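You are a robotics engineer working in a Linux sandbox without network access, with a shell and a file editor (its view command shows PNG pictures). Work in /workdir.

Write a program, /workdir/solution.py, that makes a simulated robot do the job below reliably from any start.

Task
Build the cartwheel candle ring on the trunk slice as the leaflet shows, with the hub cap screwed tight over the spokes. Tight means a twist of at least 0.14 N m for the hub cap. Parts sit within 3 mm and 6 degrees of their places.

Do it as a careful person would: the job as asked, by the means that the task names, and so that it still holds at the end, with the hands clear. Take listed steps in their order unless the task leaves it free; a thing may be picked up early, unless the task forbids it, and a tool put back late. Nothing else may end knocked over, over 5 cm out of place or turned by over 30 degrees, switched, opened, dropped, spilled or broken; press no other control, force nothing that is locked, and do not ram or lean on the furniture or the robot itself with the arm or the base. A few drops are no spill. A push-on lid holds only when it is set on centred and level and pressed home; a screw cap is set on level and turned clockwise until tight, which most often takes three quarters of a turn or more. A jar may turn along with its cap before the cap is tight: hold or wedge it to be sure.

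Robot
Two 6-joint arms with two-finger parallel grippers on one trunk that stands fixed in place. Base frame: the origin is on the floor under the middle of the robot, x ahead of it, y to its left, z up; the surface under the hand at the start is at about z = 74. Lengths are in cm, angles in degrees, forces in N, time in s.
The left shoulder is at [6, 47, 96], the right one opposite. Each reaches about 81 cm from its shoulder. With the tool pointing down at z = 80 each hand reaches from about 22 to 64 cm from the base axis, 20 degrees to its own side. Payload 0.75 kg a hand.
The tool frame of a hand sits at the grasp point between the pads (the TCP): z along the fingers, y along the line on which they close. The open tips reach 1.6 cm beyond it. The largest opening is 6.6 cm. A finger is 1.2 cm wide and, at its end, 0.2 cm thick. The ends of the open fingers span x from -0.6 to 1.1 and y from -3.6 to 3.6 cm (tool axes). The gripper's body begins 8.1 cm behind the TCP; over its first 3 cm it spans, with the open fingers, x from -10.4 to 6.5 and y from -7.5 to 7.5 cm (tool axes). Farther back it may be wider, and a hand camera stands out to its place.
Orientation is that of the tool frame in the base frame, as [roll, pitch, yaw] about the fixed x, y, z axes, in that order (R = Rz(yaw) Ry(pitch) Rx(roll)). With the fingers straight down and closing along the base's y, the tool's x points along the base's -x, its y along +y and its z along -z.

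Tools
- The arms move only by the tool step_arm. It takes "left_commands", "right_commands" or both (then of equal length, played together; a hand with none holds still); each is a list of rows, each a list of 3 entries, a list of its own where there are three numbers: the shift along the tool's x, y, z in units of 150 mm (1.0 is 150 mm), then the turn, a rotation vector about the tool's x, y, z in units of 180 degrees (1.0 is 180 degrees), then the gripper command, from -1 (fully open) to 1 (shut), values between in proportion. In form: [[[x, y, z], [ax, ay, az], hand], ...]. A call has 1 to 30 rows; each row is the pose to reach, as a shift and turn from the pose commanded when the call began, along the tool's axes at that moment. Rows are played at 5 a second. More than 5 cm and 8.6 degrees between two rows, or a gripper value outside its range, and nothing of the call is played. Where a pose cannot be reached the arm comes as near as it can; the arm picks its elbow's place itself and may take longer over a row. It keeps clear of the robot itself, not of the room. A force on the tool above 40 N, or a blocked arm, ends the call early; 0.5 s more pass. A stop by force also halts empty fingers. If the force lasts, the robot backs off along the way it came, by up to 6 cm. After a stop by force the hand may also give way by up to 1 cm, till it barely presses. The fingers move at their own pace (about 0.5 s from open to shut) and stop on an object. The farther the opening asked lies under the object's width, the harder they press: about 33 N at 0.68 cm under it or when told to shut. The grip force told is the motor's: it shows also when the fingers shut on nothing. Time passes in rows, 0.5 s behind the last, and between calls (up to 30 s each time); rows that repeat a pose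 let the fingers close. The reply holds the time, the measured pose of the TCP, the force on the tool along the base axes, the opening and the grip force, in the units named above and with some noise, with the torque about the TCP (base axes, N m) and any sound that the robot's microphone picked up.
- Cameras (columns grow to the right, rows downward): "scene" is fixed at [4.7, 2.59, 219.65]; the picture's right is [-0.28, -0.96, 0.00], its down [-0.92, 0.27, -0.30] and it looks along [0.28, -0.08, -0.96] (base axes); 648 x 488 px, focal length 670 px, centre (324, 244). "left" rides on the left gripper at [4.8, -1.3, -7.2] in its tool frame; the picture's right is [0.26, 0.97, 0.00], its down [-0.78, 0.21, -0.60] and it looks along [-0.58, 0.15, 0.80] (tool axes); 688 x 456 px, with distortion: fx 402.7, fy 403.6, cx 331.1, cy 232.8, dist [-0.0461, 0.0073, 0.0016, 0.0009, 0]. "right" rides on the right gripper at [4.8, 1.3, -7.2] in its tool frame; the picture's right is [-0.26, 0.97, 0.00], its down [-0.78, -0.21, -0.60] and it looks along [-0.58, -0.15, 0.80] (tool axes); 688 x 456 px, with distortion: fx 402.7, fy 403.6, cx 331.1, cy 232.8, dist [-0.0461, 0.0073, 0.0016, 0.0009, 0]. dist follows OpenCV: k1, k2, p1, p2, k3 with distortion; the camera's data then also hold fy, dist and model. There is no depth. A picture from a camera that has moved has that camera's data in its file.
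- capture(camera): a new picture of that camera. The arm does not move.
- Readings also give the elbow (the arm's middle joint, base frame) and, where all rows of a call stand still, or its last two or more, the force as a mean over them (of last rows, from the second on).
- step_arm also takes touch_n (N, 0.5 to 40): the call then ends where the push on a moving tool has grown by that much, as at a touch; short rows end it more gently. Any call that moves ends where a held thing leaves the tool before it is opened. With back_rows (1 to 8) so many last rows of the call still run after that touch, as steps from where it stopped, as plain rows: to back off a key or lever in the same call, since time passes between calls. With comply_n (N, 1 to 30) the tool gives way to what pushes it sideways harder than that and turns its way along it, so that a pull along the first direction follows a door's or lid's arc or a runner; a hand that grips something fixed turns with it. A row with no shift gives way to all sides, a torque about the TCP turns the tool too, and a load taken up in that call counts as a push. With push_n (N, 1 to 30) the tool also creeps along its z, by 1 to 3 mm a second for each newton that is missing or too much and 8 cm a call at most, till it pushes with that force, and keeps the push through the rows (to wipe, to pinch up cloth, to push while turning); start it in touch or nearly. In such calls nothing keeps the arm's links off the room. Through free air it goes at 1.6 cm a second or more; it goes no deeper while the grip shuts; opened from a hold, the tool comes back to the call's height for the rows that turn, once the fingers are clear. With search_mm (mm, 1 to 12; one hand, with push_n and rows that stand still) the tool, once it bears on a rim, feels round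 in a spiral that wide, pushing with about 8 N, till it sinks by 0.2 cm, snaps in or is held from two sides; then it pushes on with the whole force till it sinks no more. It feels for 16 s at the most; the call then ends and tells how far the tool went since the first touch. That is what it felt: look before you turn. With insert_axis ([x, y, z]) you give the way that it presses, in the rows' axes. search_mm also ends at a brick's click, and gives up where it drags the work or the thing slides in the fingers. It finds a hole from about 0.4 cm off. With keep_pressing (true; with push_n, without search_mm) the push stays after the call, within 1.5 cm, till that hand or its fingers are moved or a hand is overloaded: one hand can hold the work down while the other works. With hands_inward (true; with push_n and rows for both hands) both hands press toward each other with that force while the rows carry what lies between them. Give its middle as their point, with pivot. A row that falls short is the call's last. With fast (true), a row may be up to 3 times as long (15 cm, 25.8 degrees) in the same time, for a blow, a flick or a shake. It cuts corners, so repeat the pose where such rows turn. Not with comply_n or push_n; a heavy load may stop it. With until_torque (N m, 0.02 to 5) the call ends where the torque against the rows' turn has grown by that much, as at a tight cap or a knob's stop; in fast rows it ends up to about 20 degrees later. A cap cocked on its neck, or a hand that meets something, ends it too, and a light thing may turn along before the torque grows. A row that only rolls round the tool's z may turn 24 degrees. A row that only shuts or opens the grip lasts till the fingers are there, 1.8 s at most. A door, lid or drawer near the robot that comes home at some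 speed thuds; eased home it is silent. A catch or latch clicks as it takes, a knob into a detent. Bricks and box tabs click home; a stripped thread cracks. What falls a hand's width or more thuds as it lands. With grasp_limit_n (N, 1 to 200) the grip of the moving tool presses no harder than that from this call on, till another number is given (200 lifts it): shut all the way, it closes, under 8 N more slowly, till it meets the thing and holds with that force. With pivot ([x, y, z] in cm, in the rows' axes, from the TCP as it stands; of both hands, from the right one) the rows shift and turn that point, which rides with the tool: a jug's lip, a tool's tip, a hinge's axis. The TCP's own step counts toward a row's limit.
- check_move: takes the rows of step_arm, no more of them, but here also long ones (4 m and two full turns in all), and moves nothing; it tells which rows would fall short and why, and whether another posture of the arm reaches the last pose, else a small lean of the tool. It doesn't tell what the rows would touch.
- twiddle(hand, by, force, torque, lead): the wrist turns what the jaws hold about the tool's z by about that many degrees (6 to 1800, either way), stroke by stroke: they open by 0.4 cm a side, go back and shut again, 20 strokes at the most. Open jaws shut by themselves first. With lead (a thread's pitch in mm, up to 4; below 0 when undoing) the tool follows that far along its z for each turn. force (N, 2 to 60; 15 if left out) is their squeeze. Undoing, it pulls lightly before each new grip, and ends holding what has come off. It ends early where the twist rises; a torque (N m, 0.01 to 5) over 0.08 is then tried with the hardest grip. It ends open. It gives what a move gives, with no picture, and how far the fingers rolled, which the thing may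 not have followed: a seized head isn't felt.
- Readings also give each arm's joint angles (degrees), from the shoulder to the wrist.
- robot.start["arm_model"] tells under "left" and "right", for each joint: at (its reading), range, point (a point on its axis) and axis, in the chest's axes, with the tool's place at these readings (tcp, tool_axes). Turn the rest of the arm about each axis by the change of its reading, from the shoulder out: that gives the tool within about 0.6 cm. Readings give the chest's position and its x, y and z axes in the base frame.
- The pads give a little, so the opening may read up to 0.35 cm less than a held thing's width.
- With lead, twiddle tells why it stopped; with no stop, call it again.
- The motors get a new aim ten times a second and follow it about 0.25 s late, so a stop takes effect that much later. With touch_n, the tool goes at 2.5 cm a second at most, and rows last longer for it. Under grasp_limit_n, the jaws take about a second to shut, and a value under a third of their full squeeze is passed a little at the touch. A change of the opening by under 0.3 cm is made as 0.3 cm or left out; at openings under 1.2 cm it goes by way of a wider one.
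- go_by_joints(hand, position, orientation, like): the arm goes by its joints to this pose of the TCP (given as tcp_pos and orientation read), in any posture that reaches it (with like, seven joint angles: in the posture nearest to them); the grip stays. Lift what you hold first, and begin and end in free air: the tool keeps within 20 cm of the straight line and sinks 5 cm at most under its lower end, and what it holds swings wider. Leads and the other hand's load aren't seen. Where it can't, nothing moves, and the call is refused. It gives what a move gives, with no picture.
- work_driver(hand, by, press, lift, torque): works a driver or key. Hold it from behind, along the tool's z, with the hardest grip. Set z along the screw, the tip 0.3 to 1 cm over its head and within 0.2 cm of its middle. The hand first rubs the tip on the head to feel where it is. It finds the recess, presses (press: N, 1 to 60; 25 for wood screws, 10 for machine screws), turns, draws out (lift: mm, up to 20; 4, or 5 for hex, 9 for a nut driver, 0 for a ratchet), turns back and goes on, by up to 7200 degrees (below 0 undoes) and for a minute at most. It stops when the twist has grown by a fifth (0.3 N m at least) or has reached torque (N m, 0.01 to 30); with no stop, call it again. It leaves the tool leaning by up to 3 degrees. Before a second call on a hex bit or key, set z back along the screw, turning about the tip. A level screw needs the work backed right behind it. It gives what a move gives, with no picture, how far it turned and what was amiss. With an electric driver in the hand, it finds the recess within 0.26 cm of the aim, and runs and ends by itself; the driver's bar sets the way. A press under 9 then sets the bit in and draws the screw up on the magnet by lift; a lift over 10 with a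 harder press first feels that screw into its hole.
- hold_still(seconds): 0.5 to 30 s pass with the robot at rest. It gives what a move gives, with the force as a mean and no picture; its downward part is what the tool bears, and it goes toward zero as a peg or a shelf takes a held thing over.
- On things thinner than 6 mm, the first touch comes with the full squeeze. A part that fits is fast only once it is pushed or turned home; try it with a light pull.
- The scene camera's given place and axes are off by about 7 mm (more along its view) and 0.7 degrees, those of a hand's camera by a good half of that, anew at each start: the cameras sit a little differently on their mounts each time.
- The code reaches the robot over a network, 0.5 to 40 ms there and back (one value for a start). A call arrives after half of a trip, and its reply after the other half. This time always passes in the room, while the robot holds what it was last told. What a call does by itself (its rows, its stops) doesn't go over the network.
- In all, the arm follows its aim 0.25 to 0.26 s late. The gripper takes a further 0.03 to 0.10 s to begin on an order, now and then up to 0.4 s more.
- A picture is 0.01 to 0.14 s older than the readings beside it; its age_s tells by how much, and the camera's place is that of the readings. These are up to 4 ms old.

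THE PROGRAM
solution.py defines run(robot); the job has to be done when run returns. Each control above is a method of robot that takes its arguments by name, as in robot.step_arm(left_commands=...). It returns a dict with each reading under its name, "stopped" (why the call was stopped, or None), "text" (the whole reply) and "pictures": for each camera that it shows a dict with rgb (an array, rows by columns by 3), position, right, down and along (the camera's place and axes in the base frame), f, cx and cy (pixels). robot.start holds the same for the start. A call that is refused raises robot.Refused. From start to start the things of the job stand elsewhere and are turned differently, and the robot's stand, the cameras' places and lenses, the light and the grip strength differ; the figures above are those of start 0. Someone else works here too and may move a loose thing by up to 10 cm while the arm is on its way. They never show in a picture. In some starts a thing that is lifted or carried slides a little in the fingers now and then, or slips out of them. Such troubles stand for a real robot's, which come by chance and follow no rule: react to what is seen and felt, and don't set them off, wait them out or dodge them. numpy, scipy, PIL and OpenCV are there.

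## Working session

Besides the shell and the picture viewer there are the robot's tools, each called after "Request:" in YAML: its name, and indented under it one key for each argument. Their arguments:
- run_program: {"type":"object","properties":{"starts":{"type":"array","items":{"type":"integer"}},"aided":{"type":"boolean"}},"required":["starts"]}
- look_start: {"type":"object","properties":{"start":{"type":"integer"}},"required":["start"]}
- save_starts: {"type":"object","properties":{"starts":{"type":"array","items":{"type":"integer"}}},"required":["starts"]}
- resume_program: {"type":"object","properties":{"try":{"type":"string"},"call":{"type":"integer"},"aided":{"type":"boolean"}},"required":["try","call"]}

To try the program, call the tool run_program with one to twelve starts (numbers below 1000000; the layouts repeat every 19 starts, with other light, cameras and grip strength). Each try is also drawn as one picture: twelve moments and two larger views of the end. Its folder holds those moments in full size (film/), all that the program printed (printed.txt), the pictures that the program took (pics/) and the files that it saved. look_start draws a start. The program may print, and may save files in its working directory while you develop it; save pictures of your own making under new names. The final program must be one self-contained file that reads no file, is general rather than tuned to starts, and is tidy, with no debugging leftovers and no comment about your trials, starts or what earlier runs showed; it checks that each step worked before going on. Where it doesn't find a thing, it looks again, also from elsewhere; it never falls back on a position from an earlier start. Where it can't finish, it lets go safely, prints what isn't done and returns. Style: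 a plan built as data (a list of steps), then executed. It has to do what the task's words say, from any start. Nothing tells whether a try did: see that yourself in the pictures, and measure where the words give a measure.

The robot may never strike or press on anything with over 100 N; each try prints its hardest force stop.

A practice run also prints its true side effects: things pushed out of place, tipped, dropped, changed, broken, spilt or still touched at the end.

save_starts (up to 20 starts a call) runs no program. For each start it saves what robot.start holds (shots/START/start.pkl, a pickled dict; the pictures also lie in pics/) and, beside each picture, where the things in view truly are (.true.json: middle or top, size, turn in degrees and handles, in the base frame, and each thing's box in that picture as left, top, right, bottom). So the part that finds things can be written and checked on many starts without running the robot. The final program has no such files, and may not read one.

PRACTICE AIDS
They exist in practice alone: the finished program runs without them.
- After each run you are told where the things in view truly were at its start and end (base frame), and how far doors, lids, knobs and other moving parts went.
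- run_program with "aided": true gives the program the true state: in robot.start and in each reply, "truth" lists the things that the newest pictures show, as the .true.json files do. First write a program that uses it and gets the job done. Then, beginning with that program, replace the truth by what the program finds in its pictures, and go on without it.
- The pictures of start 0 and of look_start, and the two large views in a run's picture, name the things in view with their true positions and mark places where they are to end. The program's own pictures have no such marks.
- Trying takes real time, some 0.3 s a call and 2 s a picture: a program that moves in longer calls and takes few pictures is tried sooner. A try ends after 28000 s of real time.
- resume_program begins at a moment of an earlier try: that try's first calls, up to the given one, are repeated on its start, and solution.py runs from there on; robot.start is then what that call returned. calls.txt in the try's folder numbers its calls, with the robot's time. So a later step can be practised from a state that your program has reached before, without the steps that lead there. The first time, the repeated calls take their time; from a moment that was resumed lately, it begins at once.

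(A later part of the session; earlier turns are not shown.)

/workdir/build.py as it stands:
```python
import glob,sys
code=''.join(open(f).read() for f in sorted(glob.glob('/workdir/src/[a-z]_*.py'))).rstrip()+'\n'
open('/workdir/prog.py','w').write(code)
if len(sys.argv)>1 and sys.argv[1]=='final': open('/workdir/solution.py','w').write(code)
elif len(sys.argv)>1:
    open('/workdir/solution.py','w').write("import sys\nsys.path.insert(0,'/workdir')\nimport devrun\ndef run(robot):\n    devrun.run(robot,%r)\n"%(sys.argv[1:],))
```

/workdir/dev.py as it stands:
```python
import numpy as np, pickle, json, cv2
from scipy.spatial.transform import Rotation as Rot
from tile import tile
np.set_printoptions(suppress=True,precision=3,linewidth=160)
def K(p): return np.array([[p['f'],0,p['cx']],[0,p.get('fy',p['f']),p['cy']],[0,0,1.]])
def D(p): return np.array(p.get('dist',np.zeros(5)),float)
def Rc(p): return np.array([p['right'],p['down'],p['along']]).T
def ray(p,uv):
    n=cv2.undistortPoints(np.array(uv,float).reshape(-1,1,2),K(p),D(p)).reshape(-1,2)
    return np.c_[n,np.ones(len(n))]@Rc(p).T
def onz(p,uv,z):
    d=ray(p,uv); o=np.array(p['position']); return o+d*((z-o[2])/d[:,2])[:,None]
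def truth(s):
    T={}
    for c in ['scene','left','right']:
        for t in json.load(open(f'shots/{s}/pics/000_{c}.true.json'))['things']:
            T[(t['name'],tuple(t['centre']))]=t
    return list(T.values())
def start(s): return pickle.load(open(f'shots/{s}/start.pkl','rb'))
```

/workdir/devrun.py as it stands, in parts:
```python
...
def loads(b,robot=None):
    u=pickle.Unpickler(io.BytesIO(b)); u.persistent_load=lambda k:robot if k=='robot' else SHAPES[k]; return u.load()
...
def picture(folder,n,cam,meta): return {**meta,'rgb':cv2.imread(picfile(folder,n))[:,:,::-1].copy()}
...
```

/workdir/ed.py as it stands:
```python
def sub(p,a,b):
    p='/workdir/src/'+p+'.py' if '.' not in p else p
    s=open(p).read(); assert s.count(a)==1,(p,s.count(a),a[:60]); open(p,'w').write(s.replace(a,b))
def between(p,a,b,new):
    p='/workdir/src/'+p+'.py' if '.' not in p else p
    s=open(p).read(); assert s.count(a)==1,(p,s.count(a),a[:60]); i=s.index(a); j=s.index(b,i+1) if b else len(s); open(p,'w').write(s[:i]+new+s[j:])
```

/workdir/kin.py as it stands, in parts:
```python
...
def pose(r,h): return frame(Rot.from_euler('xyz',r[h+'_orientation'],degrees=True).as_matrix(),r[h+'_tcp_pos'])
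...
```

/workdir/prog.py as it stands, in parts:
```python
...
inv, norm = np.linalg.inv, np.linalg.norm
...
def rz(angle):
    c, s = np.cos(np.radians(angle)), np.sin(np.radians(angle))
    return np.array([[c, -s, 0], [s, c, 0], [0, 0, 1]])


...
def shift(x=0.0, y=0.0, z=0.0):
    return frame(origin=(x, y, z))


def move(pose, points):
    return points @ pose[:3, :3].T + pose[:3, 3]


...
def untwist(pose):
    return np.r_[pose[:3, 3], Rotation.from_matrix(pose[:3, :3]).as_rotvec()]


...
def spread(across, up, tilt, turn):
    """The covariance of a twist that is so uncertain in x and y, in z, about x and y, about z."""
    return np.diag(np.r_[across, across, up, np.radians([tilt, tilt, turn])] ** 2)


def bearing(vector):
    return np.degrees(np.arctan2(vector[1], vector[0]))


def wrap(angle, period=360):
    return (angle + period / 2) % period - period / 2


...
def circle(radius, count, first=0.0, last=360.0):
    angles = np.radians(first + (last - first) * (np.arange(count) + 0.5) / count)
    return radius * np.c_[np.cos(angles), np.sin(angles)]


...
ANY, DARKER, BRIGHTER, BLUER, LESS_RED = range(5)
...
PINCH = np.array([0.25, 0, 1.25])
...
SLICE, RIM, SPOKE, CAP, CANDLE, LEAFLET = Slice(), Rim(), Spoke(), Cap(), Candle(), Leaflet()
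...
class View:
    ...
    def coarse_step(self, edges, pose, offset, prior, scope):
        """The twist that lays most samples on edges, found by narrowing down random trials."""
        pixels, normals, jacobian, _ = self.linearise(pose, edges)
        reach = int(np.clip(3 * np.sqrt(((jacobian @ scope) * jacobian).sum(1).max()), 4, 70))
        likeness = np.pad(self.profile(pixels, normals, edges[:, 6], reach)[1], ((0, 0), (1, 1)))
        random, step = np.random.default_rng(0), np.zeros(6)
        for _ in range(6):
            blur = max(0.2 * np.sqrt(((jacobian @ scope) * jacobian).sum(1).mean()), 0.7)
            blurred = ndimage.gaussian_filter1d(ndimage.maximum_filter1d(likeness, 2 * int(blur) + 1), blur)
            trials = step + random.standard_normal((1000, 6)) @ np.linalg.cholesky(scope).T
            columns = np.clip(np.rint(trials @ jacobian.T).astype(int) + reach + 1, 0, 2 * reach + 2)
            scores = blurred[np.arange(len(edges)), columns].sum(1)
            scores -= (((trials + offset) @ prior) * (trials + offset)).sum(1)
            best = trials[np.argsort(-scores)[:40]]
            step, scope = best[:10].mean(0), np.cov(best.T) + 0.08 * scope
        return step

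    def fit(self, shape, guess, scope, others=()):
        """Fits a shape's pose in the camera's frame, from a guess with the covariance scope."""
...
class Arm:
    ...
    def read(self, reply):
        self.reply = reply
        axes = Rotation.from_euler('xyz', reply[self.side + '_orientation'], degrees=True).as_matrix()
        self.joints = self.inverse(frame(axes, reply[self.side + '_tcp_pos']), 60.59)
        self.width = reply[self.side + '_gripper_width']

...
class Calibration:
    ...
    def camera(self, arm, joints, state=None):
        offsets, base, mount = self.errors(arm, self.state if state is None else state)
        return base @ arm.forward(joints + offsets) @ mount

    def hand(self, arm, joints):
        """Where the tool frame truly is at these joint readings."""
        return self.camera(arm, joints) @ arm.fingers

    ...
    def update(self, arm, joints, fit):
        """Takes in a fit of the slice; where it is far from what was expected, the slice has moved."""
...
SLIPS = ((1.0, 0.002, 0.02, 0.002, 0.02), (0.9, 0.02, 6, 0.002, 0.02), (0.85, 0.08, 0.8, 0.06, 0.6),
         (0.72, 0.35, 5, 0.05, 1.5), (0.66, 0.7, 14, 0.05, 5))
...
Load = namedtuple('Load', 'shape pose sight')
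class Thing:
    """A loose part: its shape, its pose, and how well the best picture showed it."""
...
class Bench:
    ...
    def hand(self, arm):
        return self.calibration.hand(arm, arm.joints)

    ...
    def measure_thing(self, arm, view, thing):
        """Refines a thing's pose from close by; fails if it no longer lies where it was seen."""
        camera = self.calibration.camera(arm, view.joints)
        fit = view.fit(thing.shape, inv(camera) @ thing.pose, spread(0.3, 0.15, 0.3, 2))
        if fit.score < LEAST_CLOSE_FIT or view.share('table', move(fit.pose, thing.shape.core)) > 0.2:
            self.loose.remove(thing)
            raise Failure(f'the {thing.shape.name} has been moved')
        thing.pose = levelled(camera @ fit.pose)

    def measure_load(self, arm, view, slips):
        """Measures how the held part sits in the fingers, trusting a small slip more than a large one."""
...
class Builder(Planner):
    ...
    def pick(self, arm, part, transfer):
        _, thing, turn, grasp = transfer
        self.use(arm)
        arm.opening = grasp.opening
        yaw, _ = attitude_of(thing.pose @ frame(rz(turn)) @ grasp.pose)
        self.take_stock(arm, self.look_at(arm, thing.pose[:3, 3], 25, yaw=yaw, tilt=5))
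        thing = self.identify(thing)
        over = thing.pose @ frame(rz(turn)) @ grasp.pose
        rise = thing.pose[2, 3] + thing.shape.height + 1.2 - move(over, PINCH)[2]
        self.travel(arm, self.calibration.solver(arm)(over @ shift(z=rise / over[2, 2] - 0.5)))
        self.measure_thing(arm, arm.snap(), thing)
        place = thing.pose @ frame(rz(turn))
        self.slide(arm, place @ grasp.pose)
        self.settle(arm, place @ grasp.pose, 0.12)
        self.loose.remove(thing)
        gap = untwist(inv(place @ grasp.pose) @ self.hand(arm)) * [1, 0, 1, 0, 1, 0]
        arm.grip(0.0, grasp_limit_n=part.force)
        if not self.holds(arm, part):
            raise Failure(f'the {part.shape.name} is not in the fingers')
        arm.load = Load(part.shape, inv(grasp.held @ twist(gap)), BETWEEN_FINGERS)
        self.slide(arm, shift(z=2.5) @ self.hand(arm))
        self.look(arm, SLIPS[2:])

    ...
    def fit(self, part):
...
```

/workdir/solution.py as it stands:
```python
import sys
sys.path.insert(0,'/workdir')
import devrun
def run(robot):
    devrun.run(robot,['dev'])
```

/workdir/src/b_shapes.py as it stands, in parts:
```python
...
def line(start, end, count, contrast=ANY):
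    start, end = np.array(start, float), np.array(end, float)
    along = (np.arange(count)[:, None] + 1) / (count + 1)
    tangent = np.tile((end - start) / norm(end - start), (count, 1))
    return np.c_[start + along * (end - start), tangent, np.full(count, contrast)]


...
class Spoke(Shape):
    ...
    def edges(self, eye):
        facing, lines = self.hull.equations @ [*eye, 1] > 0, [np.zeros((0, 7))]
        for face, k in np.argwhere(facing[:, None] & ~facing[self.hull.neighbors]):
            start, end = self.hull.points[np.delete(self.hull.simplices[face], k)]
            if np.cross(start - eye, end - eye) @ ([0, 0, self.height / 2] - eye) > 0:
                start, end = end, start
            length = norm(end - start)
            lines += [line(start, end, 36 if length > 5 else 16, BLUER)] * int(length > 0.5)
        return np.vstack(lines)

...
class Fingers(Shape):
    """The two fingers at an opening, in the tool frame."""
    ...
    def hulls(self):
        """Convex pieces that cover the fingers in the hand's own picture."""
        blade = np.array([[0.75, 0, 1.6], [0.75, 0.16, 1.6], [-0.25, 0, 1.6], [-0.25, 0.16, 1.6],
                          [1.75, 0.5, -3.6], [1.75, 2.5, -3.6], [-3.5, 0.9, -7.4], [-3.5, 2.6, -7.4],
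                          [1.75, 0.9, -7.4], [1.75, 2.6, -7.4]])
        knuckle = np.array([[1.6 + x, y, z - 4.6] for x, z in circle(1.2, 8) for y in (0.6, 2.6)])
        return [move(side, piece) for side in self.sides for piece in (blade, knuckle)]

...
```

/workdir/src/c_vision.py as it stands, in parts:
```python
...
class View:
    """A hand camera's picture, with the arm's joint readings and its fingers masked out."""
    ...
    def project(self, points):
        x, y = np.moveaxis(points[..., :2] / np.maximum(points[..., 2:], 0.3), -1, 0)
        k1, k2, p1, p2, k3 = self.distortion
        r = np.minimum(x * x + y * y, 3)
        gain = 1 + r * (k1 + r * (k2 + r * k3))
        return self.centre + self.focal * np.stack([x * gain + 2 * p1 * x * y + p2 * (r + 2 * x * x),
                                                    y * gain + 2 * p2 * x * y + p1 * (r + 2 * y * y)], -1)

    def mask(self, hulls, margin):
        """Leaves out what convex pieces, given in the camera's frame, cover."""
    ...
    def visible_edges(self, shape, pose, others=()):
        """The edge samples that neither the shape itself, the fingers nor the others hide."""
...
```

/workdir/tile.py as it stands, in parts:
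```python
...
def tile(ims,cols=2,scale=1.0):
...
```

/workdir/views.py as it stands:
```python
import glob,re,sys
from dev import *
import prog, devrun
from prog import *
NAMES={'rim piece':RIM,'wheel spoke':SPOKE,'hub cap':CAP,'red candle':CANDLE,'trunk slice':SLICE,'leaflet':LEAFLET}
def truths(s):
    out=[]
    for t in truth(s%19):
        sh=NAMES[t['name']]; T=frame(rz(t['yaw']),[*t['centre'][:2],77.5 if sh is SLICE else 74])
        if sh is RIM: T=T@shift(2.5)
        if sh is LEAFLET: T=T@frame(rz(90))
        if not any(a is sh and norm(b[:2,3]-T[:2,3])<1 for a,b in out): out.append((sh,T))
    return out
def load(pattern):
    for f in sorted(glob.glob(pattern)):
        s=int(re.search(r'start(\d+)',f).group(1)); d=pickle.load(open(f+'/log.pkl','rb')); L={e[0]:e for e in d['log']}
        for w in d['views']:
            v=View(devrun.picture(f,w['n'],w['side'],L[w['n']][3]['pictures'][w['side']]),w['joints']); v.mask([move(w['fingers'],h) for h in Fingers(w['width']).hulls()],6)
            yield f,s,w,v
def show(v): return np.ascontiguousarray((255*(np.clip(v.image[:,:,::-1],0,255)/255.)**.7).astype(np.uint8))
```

View /workdir/tmp/a.png

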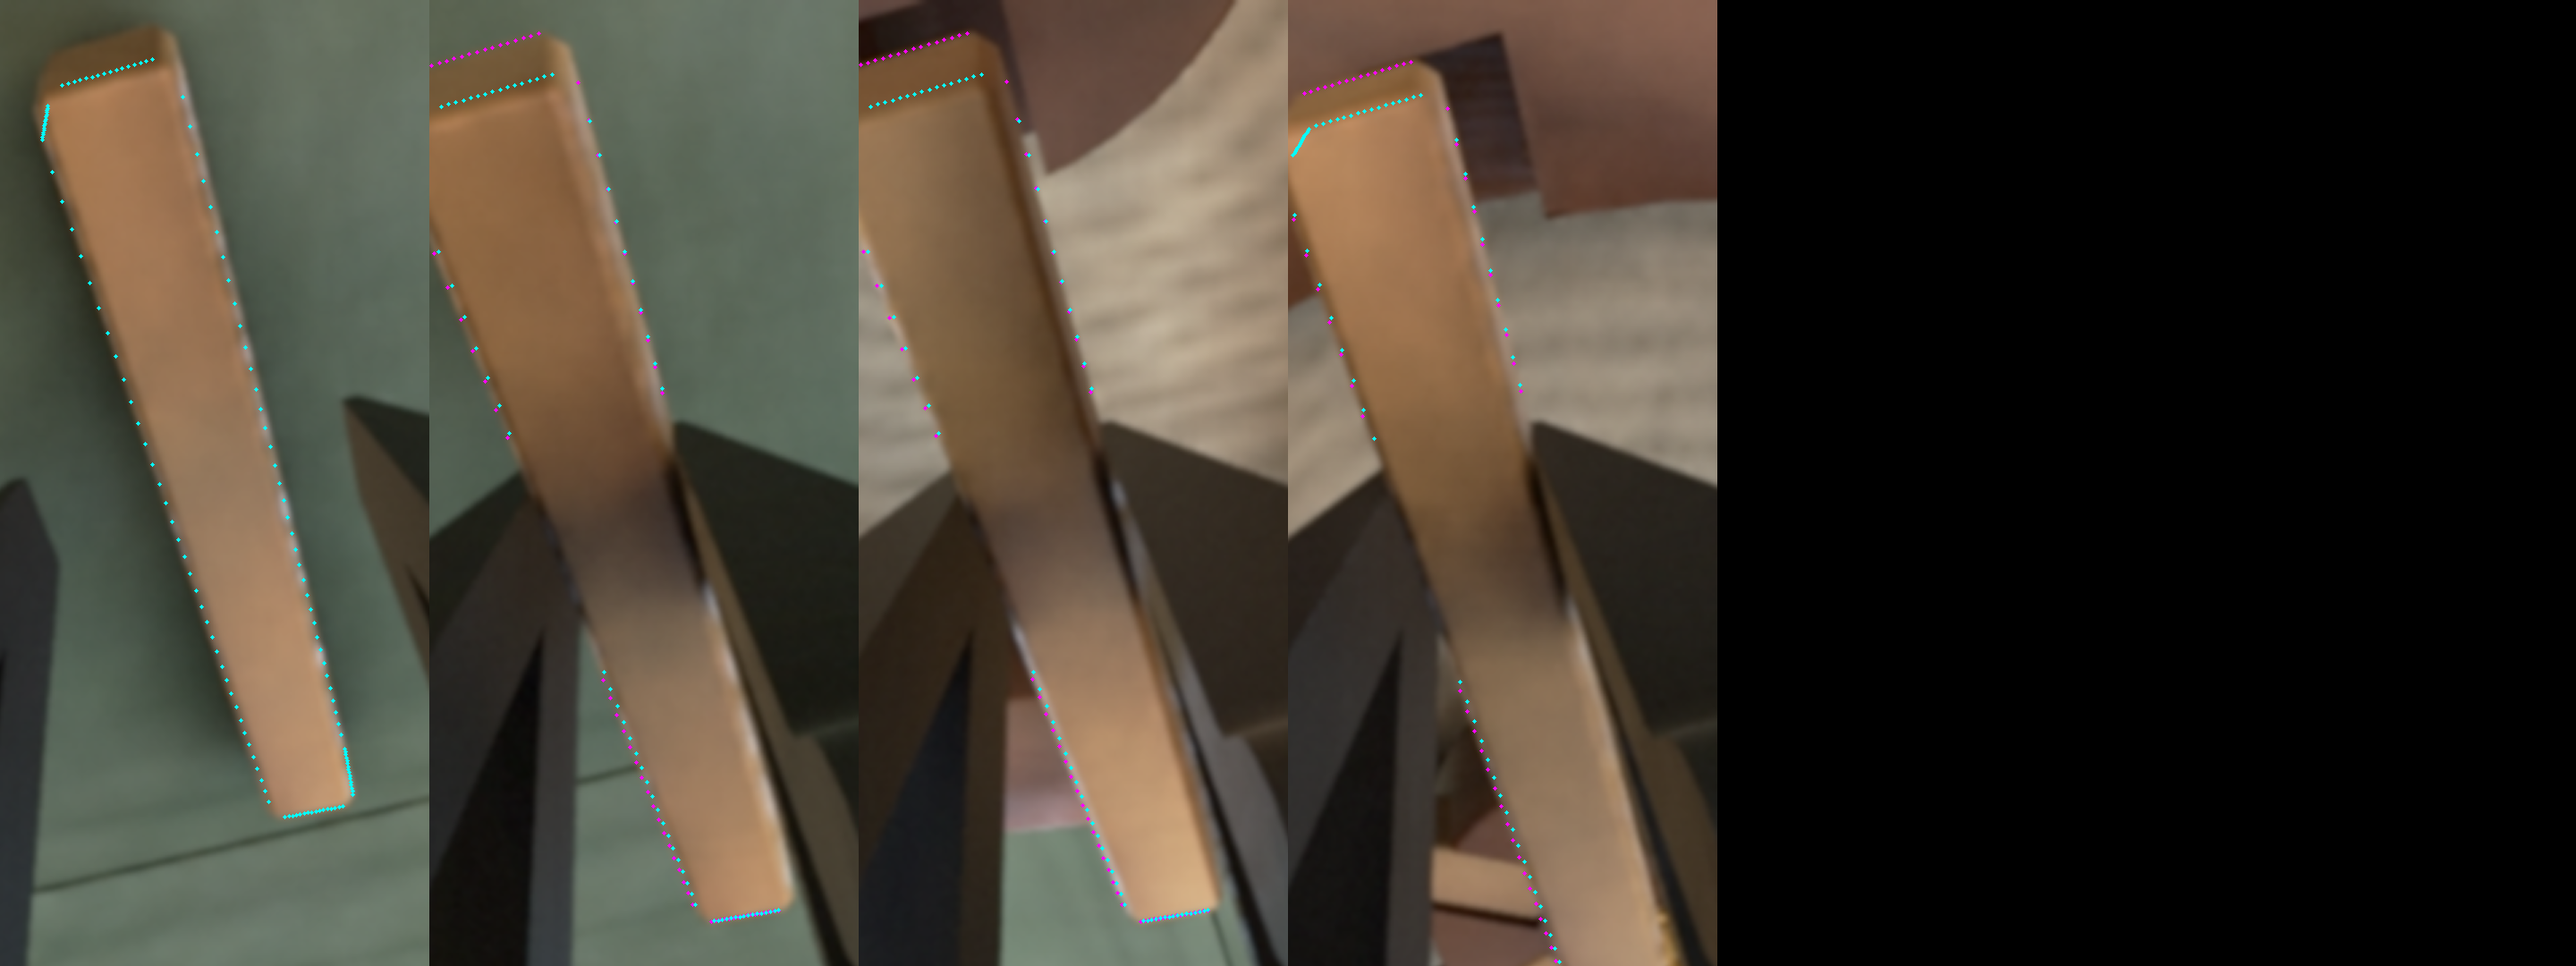

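```bash
cd /workdir && cat > sp4.py <<'E'
"""refit the spoke picks: close-up, then the held views in sequence"""
from views import *
np.set_printoptions(suppress=True,precision=2,linewidth=170)
def tw(t): return '(%5.2f %5.2f %5.2f|%4.1f %4.1f %4.1f)'%(*t[:3],*np.degrees(t[3:]))
ims=[]; want=list(map(int,sys.argv[2:])); F=View.fit; fs=[]
def g_(*a): fs.append(F(*a)); return fs[-1]
View.fit=g_
def draw(n,v,poses):
    if n in want:
        im=cv2.resize(show(v),None,fx=2,fy=2,interpolation=cv2.INTER_CUBIC)
        for Q,col in zip(poses,((255,255,0),(255,0,255))):
            for p in v.project(move(Q,v.visible_edges(SPOKE,Q)[:,:3])): cv2.circle(im,tuple(map(int,(2*p+.5).round())),1,col,-1)
        ims.append(np.ascontiguousarray(im[:700,460:860]))
for f in sorted(glob.glob('runs/'+sys.argv[1]+'*')):
    d=pickle.load(open(f+'/log.pkl','rb')); L={e[0]:e for e in d['log']}; fits=[(k,devrun.loads(b)) for k,b in d['fits']]
    for e in d['log']:
        if e[1]=='capture': e[3].update({k:v for k,v in last.items() if k!='pictures'})
        else: last=e[3]
    def view(n,w):
        v=View(devrun.picture(f,n,'right',L[n][3]['pictures']['right']),arm.joints); v.mask([move(w['fingers'],h) for h in Fingers(L[n][3]['right_gripper_width']).hulls()],6); return v
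    for i,(n,(sh,g,sc,ot,r)) in enumerate(fits):
        if sh is SPOKE and np.allclose(sc,spread(0.3, 0.15, 0.3, 2)):
            w=[x for x in d['views'] if x['n']<n][-1]; b=devrun.loads(d['checks'][max(k for k in d['checks'] if k<n)]); arm=b.arms['right']; arm.read(L[n][3]); cam=b.calibration.camera(arm,arm.joints)
            T=cam@g; T[2,3]=b.table; v=view(n,w); th=Thing(sh,T); b.loose.append(th)
            try: b.measure_thing(arm,v,th)
            except Failure as e: print(n,e); continue
            T=th.pose; out='%s %d dz %5.2f s%.2f'%(f[-2:],n,T[2,3]-b.table,fs[-1].score); draw(n,v,[inv(cam)@T])
            m=next((e[0] for e in d['log'] if e[0]>n and 'grasp_limit_n' in e[2]),None)
            if m is None or m>n+8 or not .8<L[m][3]['right_gripper_width']<1.5: print(out); continue
            arm.read(L[m][3]); P=inv(b.hand(arm))@T; P[1,3]=0; P[:3,:3]=rz(-wrap(bearing(P[:,0]),180))@P[:3,:3]; k=0; arm.load=Load(sh,P,None)
            for e in d['log']:
                if e[0]>m and e[1]=='capture':
                    if e[3]['right_gripper_width']>1.5 or k>2: break
                    v=view(e[0],w); P=arm.load.pose; fs.clear(); b.measure_load(arm,v,SLIPS if k else SLIPS[2:])
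                    j=[np.allclose(inv(arm.fingers)@x.pose,arm.load.pose) for x in fs].index(True); t=untwist(shift(*-PINCH)@arm.load.pose@inv(P)@shift(*PINCH))
                    out+=' | %d h%d %5.2f %5.2f %4.1f %.2f'%(e[0],j+5-len(fs),t[0],t[2],np.degrees(t[4]),fs[j].score); k+=1; draw(e[0],v,[arm.fingers@arm.load.pose,arm.fingers@P])
            print(out)
if ims: cv2.imwrite('tmp/a.png',tile(ims,5,1))
E
python3 - <<'E'
from ed import *
sub('e_bench',"fit = view.fit(thing.shape, inv(camera) @ thing.pose, spread(0.3, 0.15, 0.3, 2))","fit = view.fit(thing.shape, inv(camera) @ thing.pose, spread(0.4, 0.25, 0.15, 2))")
E
python3 build.py; python3 sp4.py 026
```

```text
Traceback (most recent call last):
  File "/workdir/sp4.py", line 34, in <module>
    v=view(e[0],w); P=arm.load.pose; fs.clear(); b.measure_load(arm,v,SLIPS if k else SLIPS[2:])
                                                 ~~~~~~~~~~~~~~^^^^^^^^^^^^^^^^^^^^^^^^^^^^^^^^^
  File "/workdir/prog.py", line 1114, in measure_load
    raise Failure(f'the {shape.name} is not to be made out in the fingers')
prog.Failure: the spoke is not to be made out in the fingers
```

```bash
cd /workdir && sed -i 's/^ims=\[\]; want/prog.LEAST_CLOSE_FIT=0; ims=[]; want/' sp4.py && python3 sp4.py 026
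```

```text
20 179 dz  0.24 s0.65 | 186 h2 -0.07 -0.01  0.1 0.48 | 188 h0 -0.00  0.00  0.0 0.17 | 190 h2  0.00 -0.01 -0.2 0.34
20 221 dz  0.18 s0.64 | 228 h2  0.05 -0.01 -0.2 0.52 | 230 h0  0.00  0.00  0.0 0.31 | 232 h0  0.00  0.00  0.0 0.40
20 245 dz  0.14 s0.68 | 249 h2  0.02 -0.00 -0.0 0.63 | 251 h0 -0.00  0.00 -0.0 0.34 | 253 h0 -0.00  0.00 -0.0 0.34
20 268 dz  0.18 s0.79 | 272 h2 -0.01 -0.00  0.2 0.50 | 274 h0  0.00  0.00  0.0 0.32 | 276 h1  0.01  0.01 -0.1 0.33
20 306 dz  0.08 s0.79 | 310 h4 -0.36  0.23  1.9 0.70 | 312 h2  0.02 -0.06  0.2 0.52 | 314 h0 -0.00 -0.00  0.0 0.52
20 350 dz  0.16 s0.77 | 355 h4 -0.25  0.32  4.6 0.36 | 357 h3 -0.04 -0.15 -3.1 0.65 | 359 h0 -0.00  0.00  0.0 0.65
23 168 dz  0.25 s0.40 | 174 h2 -0.06  0.01 -0.3 0.72 | 176 h1  0.00  0.00  0.3 0.27 | 178 h3 -0.08  0.21 -2.4 0.37
23 195 dz -0.01 s0.58 | 202 h2 -0.05  0.02  0.2 0.64 | 204 h2  0.00  0.02  0.0 0.48 | 206 h2 -0.02 -0.07 -0.8 0.32
23 270 dz  0.12 s0.59 | 275 h2 -0.02  0.00  0.1 0.50 | 277 h2 -0.02  0.05 -0.4 0.45 | 279 h3 -0.07  0.10 -2.1 0.47
23 314 dz -0.03 s0.46 | 318 h2 -0.03  0.01 -0.0 0.55 | 320 h0  0.00  0.00 -0.0 0.34 | 322 h0  0.00  0.00 -0.0 0.36
23 339 dz  0.09 s0.49 | 345 h2  0.10 -0.02 -0.5 0.47 | 347 h0  0.00 -0.00 -0.0 0.36 | 349 h0 -0.00  0.00  0.0 0.36
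23 380 dz  0.26 s0.64 | 387 h2 -0.01  0.02  0.3 0.51 | 389 h2  0.00  0.02 -0.2 0.59 | 391 h0 -0.00  0.00  0.0 0.54
23 408 dz -0.19 s0.58 | 414 h2  0.05 -0.05 -0.7 0.36 | 416 h3  0.34 -0.04 -1.8 0.33 | 418 h2  0.03 -0.07 -1.0 0.32
28 108 dz  0.12 s0.51 | 115 h2 -0.00 -0.01  0.2 0.76 | 117 h0  0.00 -0.00 -0.0 0.57
308 the spoke has been moved
28 314 dz  0.24 s0.77 | 321 h2  0.00 -0.01  0.2 0.75 | 323 h2  0.06  0.07  1.0 0.39 | 325 h2  0.04  0.03  0.7 0.38
28 368 dz  0.17 s0.65 | 375 h2 -0.04 -0.03 -0.0 0.77 | 377 h2 -0.00  0.01 -0.0 0.40 | 379 h0  0.00  0.00  0.0 0.43
28 396 dz  0.11 s0.61 | 403 h2  0.01 -0.01 -0.0 0.70 | 405 h0 -0.00  0.00  0.0 0.42 | 407 h0 -0.00  0.00  0.0 0.30
28 424 dz  0.06 s0.75 | 431 h2 -0.05 -0.04  0.3 0.58 | 433 h2  0.02  0.03 -0.4 0.55 | 435 h0  0.00  0.00  0.0 0.57
28 452 dz  0.15 s0.66 | 457 h2 -0.00 -0.01  0.2 0.74 | 459 h2 -0.01  0.01  0.0 0.27 | 461 h0 -0.00 -0.00 -0.0 0.25
28 478 dz  0.07 s0.62 | 485 h2 -0.05 -0.01 -0.3 0.66 | 487 h2  0.00  0.03 -0.3 0.62 | 489 h0  0.00 -0.00 -0.0 0.58
```

```bash
cd /workdir && python3 sp4.py 026_start23 168 178 279 408 416 >/dev/null && cp tmp/a.png tmp/b.png && sed -i 's/except Failure as e: print(n,e); continue/except Failure as e: print(n,e); draw(n,v,[fs[-1].pose,inv(cam)@T]); continue/' sp4.py && python3 sp4.py 026_start28 308 461 323 >/dev/null && cp tmp/a.png tmp/c.png && python3 sp4.py 026_start20 188 355 >/dev/null && python3 -c "
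import cv2,numpy as np
b=cv2.imread('tmp/b.png');c=cv2.imread('tmp/c.png')[:,:1200];a=cv2.imread('tmp/a.png')[:,:800]
cv2.imwrite('tmp/a.png',np.vstack([b,np.hstack([c,a])]))"
```

```text
(no output)
```

View /workdir/tmp/a.png

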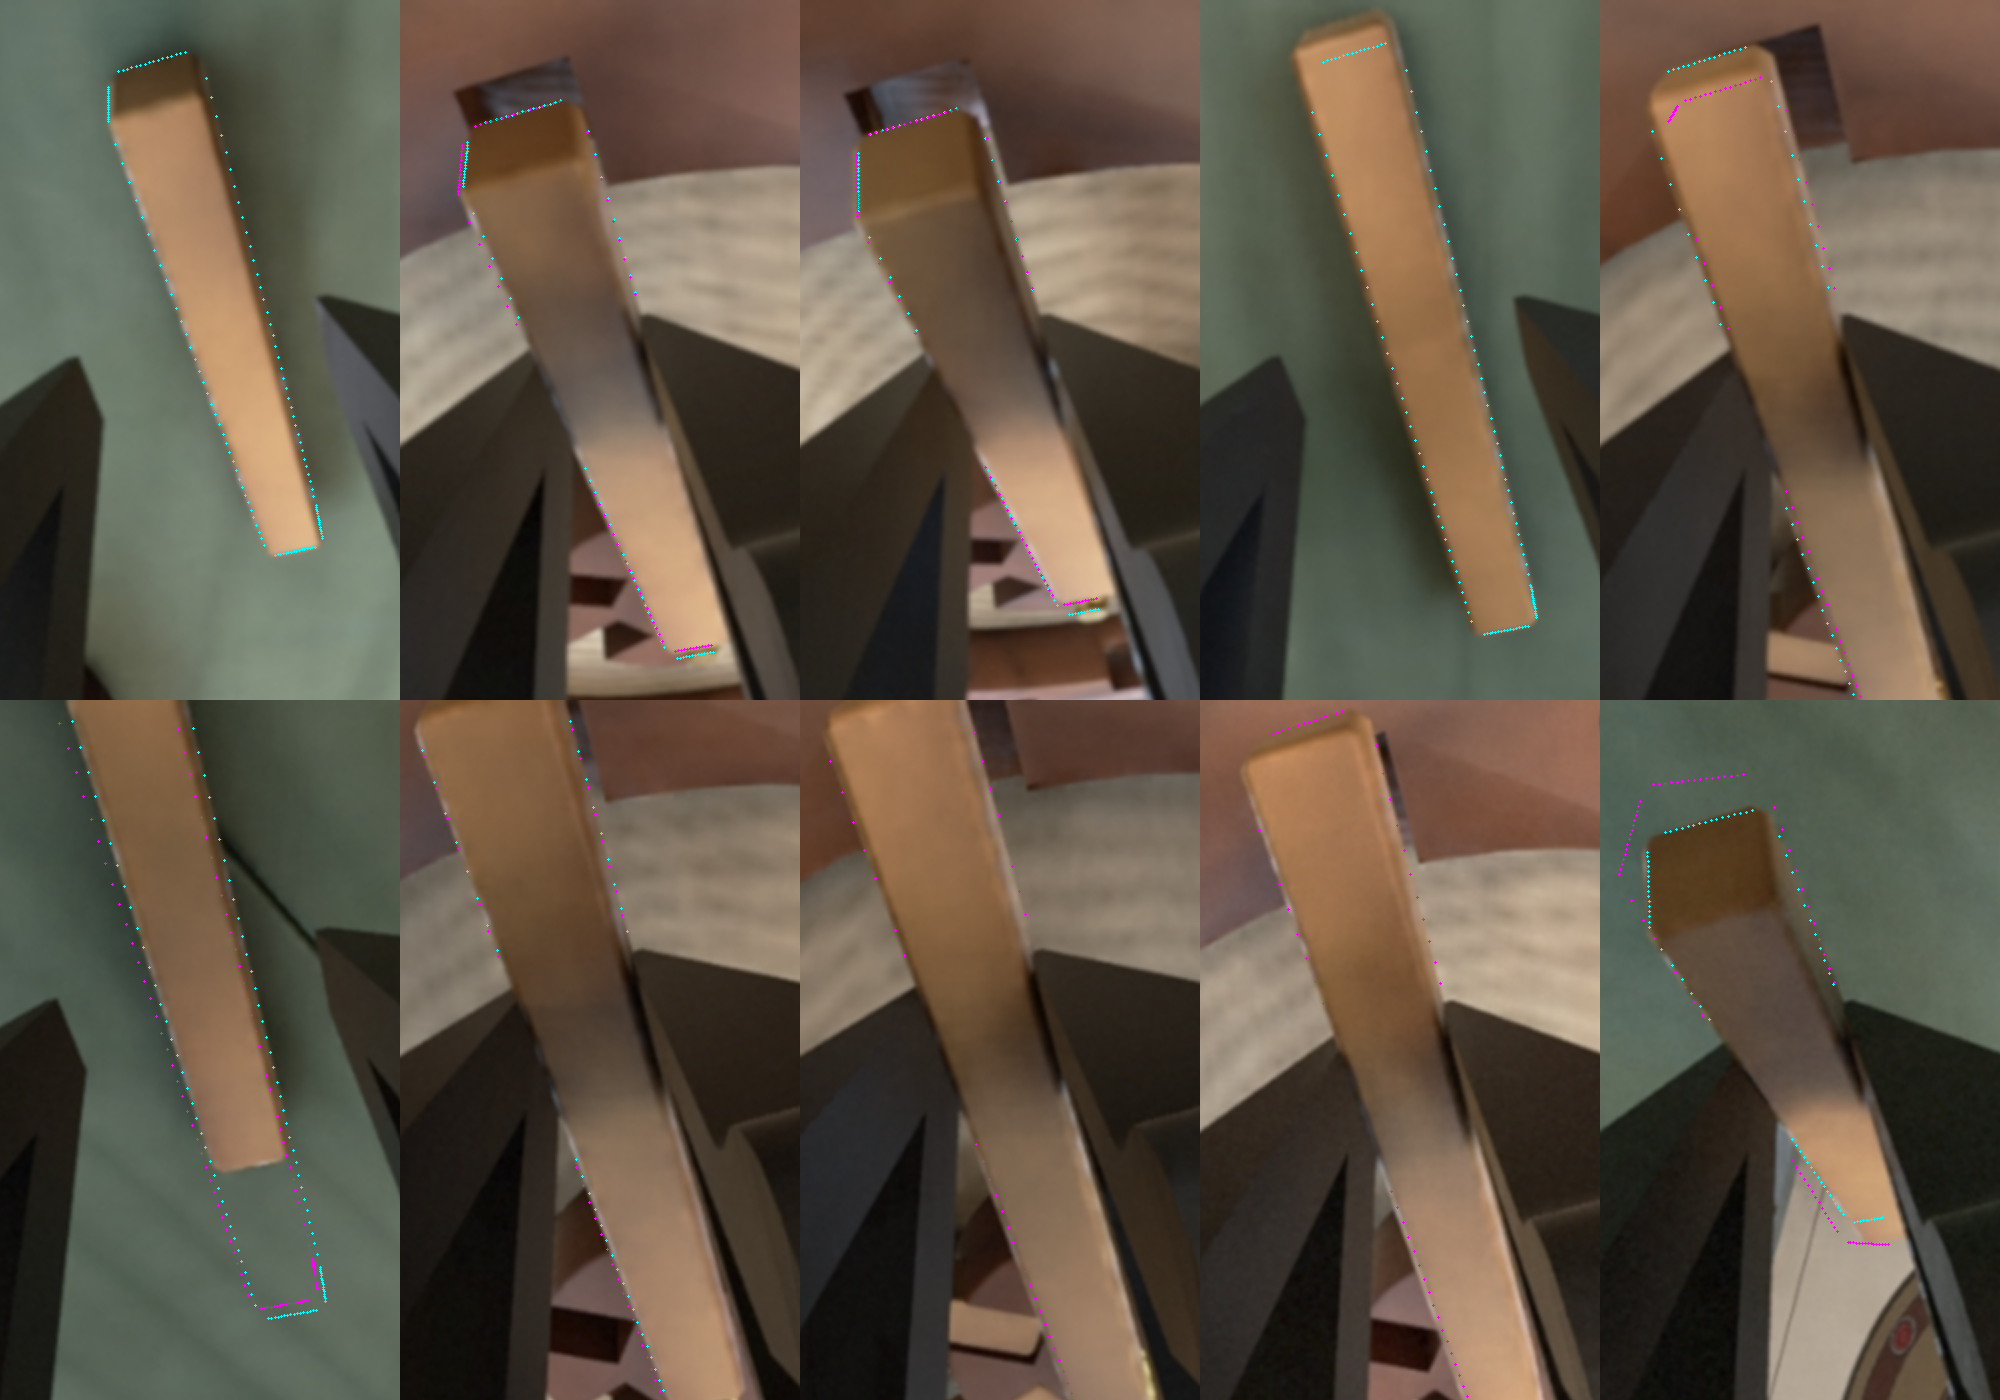

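```bash
cd /workdir && python3 - <<'E'
from ed import *
sub('b_shapes',"lines += [line(start, end, 36 if length > 5 else 16, BLUER)] * int(length > 0.5)","lines += [line(start, end, *((36, ANY) if length > 5 else (16, BLUER)))] * int(length > 0.5)")
E
python3 build.py; python3 sp4.py 026; cat stocktest.py
```

```text
20 179 dz  0.16 s0.55 | 186 h3 -0.01  0.24 -3.1 0.67 | 188 h2 -0.00 -0.03 -0.0 0.32 | 190 h0  0.00  0.00  0.0 0.42
20 221 dz  0.18 s0.64 | 228 h2  0.04 -0.01 -0.2 0.52 | 230 h2  0.01 -0.01  0.1 0.56 | 232 h0 -0.00 -0.00  0.0 0.57
20 245 dz  0.15 s0.72 | 249 h2  0.01  0.00  0.0 0.63 | 251 h0 -0.00  0.00 -0.0 0.44 | 253 h0 -0.00  0.00 -0.0 0.46
20 268 dz  0.18 s0.80 | 272 h2 -0.01 -0.00  0.2 0.50 | 274 h0  0.00  0.00  0.0 0.45 | 276 h2  0.00  0.02 -0.2 0.54
20 306 dz  0.08 s0.79 | 310 h4 -0.36  0.23  1.9 0.70 | 312 h2  0.02 -0.06  0.2 0.55 | 314 h0 -0.00 -0.00  0.0 0.54
20 350 dz  0.16 s0.77 | 355 h4 -0.25  0.32  4.6 0.36 | 357 h3 -0.04 -0.16 -3.1 0.65 | 359 h0 -0.00  0.00  0.0 0.66
23 168 dz -0.07 s0.34 | 174 h3  0.36 -0.40 -0.5 0.73 | 176 h0 -0.00  0.00  0.0 0.34 | 178 h2 -0.01 -0.00 -0.8 0.38
23 195 dz -0.01 s0.58 | 202 h2 -0.05  0.02  0.2 0.64 | 204 h2  0.00  0.02  0.0 0.56 | 206 h0 -0.00  0.00  0.0 0.41
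23 270 dz  0.12 s0.59 | 275 h2 -0.02  0.00  0.1 0.50 | 277 h2 -0.02  0.04 -0.4 0.46 | 279 h3 -0.07  0.10 -2.1 0.52
23 314 dz -0.03 s0.48 | 318 h2 -0.03  0.01 -0.0 0.54 | 320 h0  0.00 -0.00 -0.0 0.38 | 322 h2  0.01 -0.01  0.0 0.48
23 339 dz  0.09 s0.50 | 345 h2  0.10 -0.02 -0.5 0.46 | 347 h0  0.00 -0.00 -0.0 0.43 | 349 h2  0.00 -0.02  0.2 0.52
23 380 dz  0.26 s0.65 | 387 h2 -0.01  0.02  0.3 0.51 | 389 h2  0.00  0.02 -0.2 0.66 | 391 h0 -0.00  0.00  0.0 0.60
23 408 dz -0.22 s0.68 | 414 h2  0.07 -0.04 -1.0 0.42 | 416 h3  0.37 -0.33  0.6 0.52 | 418 h0  0.00  0.00  0.0 0.37
28 108 dz  0.12 s0.51 | 115 h2 -0.00 -0.01  0.2 0.83 | 117 h0  0.00 -0.00 -0.0 0.56
308 the spoke has been moved
28 314 dz  0.25 s0.81 | 321 h2  0.00 -0.01  0.2 0.79 | 323 h2  0.06  0.07  1.1 0.50 | 325 h2  0.04  0.03  0.7 0.56
28 368 dz  0.18 s0.68 | 375 h2 -0.04 -0.03  0.0 0.76 | 377 h0  0.00 -0.00 -0.0 0.52 | 379 h2 -0.00 -0.00  0.1 0.65
28 396 dz  0.12 s0.71 | 403 h2  0.00 -0.01 -0.0 0.70 | 405 h0 -0.00  0.00  0.0 0.57 | 407 h0 -0.00  0.00  0.0 0.52
28 424 dz  0.07 s0.81 | 431 h2 -0.06 -0.03  0.3 0.58 | 433 h2 -0.02  0.02 -0.0 0.62 | 435 h0  0.00  0.00  0.0 0.63
28 452 dz  0.16 s0.88 | 457 h2 -0.00 -0.00  0.2 0.76 | 459 h2 -0.00  0.02 -0.2 0.54 | 461 h0 -0.00 -0.00 -0.0 0.59
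28 478 dz  0.08 s0.68 | 485 h2 -0.05 -0.01 -0.3 0.66 | 487 h2 -0.01 -0.05  0.4 0.79 | 489 h0  0.00 -0.00  0.0 0.78
from views import *
import itertools,time
class Fake: pass
ims=[]
for f,grp in itertools.groupby(load(sys.argv[1]),key=lambda e:e[0]):
    b=Bench.__new__(Bench); b.loose=[]; b.seated={}; b.leaflet=None; b.extent=np.array([[40.,-55],[60,40]]); b.calibration=Fake(); b.green=np.zeros(BENCH.shape[:2],bool); best=None
    for _,s,w,v in grp:
        b.calibration.camera=lambda a,j:w['camera']; b.calibration.wheel=lambda:w['wheel']
        l=b.leaflet; b.map_table(v.bench('table',w['camera'],w['table'])>.5); b.take_stock(None,v)
        if b.leaflet is not l:
            best=show(v)
            for p in v.project(move(inv(w['camera'])@b.leaflet.pose,LEAFLET.outline())): cv2.circle(best,tuple(map(int,p)),2,(255,0,255),-1)
    ims.append(best)
    T=[t for t in truths(s) if t[0] in LEAST_FIT]; out=[]
    print(s,len(b.loose),b.extent.ravel().round(0),b.leaflet.pose[:3,3],'%.0f %.2f'%(bearing(b.leaflet.pose[:,0]),b.leaflet.quality),[t[:2,3] for sh,t in truths(s) if sh is LEAFLET])
cv2.imwrite('tmp/a.png',tile(ims,4,.6))
```

```bash
cd /workdir && cp prog.py tmp/prog_old.py && python3 - <<'E'
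from ed import *
sub('c_vision','''        random, step = np.random.default_rng(0), np.zeros(6)
        for _ in range(6):
            blur = max(0.2 * np.sqrt(((jacobian @ scope) * jacobian).sum(1).mean()), 0.7)
            blurred = ndimage.gaussian_filter1d(ndimage.maximum_filter1d(likeness, 2 * int(blur) + 1), blur)
''','''        blurs = np.array([0.7, 1.2, 2, 3.3, 5.5, 9])
        layers = np.array([ndimage.gaussian_filter1d(ndimage.maximum_filter1d(likeness, 2 * int(blur) + 1), blur)
                           for blur in blurs])
        random, step, rows = np.random.default_rng(0), np.zeros(6), np.arange(len(edges))
        for _ in range(7):
            doubt = np.sqrt(((jacobian @ scope) * jacobian).sum(1))
            layer = abs(0.25 * doubt[:, None] - blurs).argmin(1)
''')
sub('c_vision',"scores = blurred[np.arange(len(edges)), columns].sum(1)","scores = layers[layer, rows, columns].sum(1)")
E
python3 build.py; python3 sp4.py 026
cat > refit.py <<'E'
"""refit all logged fits with the old and the new code; compare support"""
from views import *
import importlib.util,time,collections
sp=importlib.util.spec_from_file_location('old','tmp/prog_old.py'); old=importlib.util.module_from_spec(sp); sp.loader.exec_module(old)
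res=collections.defaultdict(list); tt=[0,0]; new=View.coarse_step
for f in sorted(glob.glob('runs/'+sys.argv[1]+'*')):
    d=pickle.load(open(f+'/log.pkl','rb')); L={e[0]:e for e in d['log']}; last=None
    for n,b in d['fits'][::int(sys.argv[2])]:
        sh,g,sc,ot,r=devrun.loads(b); side=L[n][2]['camera']
        if n!=last: v=View(devrun.picture(f,n,side,L[n][3]['pictures'][side]),None); v.open=cv2.imdecode(d['masks'][n],0); last=n
        o=[]
        for k,fn in enumerate((old.View.coarse_step,new)):
            View.coarse_step=fn; t=time.time(); o.append(v.fit(sh,g,sc,ot)); tt[k]+=time.time()-t
        if max(o[0].score,o[1].score)>.25: res[type(sh).__name__].append(o[1].support/max(o[0].support,1))
for k,x in res.items(): x=np.array(x); print(k,len(x),'better',(x>1.1).sum(),'worse',(x<.9).sum())
print(tt)
E
python3 refit.py 026_start2 3
```

```text
20 179 dz  0.16 s0.55 | 186 h3 -0.01  0.24 -3.1 0.67 | 188 h3 -0.03 -0.51 -2.3 0.35 | 190 h3  0.10  0.09  3.6 0.56
20 221 dz  0.17 s0.64 | 228 h2  0.05 -0.01 -0.2 0.52 | 230 h2  0.01 -0.02  0.1 0.55 | 232 h0 -0.00 -0.00  0.0 0.57
20 245 dz  0.15 s0.72 | 249 h2  0.01  0.00  0.0 0.63 | 251 h0 -0.00  0.00 -0.0 0.44 | 253 h0 -0.00  0.00 -0.0 0.45
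20 268 dz  0.18 s0.80 | 272 h2 -0.01 -0.00  0.2 0.50 | 274 h0  0.00  0.00  0.0 0.45 | 276 h2  0.00  0.02 -0.2 0.54
20 306 dz  0.08 s0.79 | 310 h4 -0.36  0.23  1.9 0.70 | 312 h2  0.02 -0.06  0.2 0.54 | 314 h0 -0.00 -0.00  0.0 0.54
20 350 dz  0.16 s0.78 | 355 h4 -0.31  0.17  1.3 0.44 | 357 h2  0.01 -0.01  0.1 0.64 | 359 h0 -0.00  0.00  0.0 0.65
23 168 dz -0.08 s0.34 | 174 h3  0.36 -0.40 -0.5 0.73 | 176 h0 -0.00  0.00  0.0 0.34 | 178 h2 -0.01 -0.00 -0.8 0.38
23 195 dz -0.01 s0.58 | 202 h2 -0.05  0.02  0.2 0.64 | 204 h2  0.00  0.02  0.0 0.56 | 206 h0 -0.00 -0.00  0.0 0.41
23 270 dz  0.12 s0.59 | 275 h2 -0.02  0.00  0.1 0.50 | 277 h2 -0.02  0.04 -0.4 0.46 | 279 h0  0.00  0.00  0.0 0.37
23 314 dz -0.03 s0.48 | 318 h2 -0.03  0.01 -0.0 0.55 | 320 h0  0.00 -0.00 -0.0 0.38 | 322 h2  0.01 -0.02  0.1 0.49
23 339 dz  0.09 s0.50 | 345 h2  0.10 -0.01 -0.5 0.47 | 347 h0  0.00 -0.00 -0.0 0.43 | 349 h2  0.00 -0.02  0.2 0.52
23 380 dz  0.26 s0.65 | 387 h2 -0.01  0.02  0.3 0.51 | 389 h2  0.00  0.02 -0.2 0.66 | 391 h0 -0.00 -0.00  0.0 0.60
23 408 dz -0.22 s0.68 | 414 h2  0.07 -0.04 -1.0 0.42 | 416 h3  0.37 -0.33  0.6 0.52 | 418 h0  0.00  0.00  0.0 0.37
28 108 dz  0.12 s0.51 | 115 h2 -0.00 -0.01  0.2 0.83 | 117 h0  0.00 -0.00 -0.0 0.56
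308 the spoke has been moved
28 314 dz  0.25 s0.81 | 321 h2  0.00 -0.01  0.2 0.79 | 323 h2  0.06  0.07  1.1 0.50 | 325 h2  0.04  0.03  0.7 0.56
28 368 dz  0.18 s0.68 | 375 h2 -0.04 -0.03  0.0 0.77 | 377 h0  0.00 -0.00 -0.0 0.52 | 379 h2 -0.00 -0.00  0.1 0.65
28 396 dz  0.12 s0.71 | 403 h2  0.00 -0.01 -0.0 0.70 | 405 h0 -0.00  0.00  0.0 0.57 | 407 h0 -0.00  0.00  0.0 0.52
28 424 dz  0.07 s0.81 | 431 h2 -0.06 -0.04  0.3 0.58 | 433 h2 -0.02  0.02 -0.1 0.62 | 435 h0  0.00  0.00  0.0 0.63
28 452 dz  0.16 s0.88 | 457 h2 -0.00 -0.00  0.2 0.76 | 459 h2 -0.00  0.02 -0.2 0.54 | 461 h0 -0.00  0.00 -0.0 0.59
28 478 dz  0.08 s0.68 | 485 h2 -0.05 -0.01 -0.3 0.66 | 487 h2 -0.01 -0.05  0.4 0.79 | 489 h0  0.00 -0.00  0.0 0.78
Leaflet 4 better 0 worse 0
Wheel 101 better 1 worse 0
Spoke 120 better 2 worse 4
Cap 20 better 0 worse 0
Candle 57 better 0 worse 0
Rim 136 better 1 worse 1
[12.417089462280273, 13.571731328964233]
```

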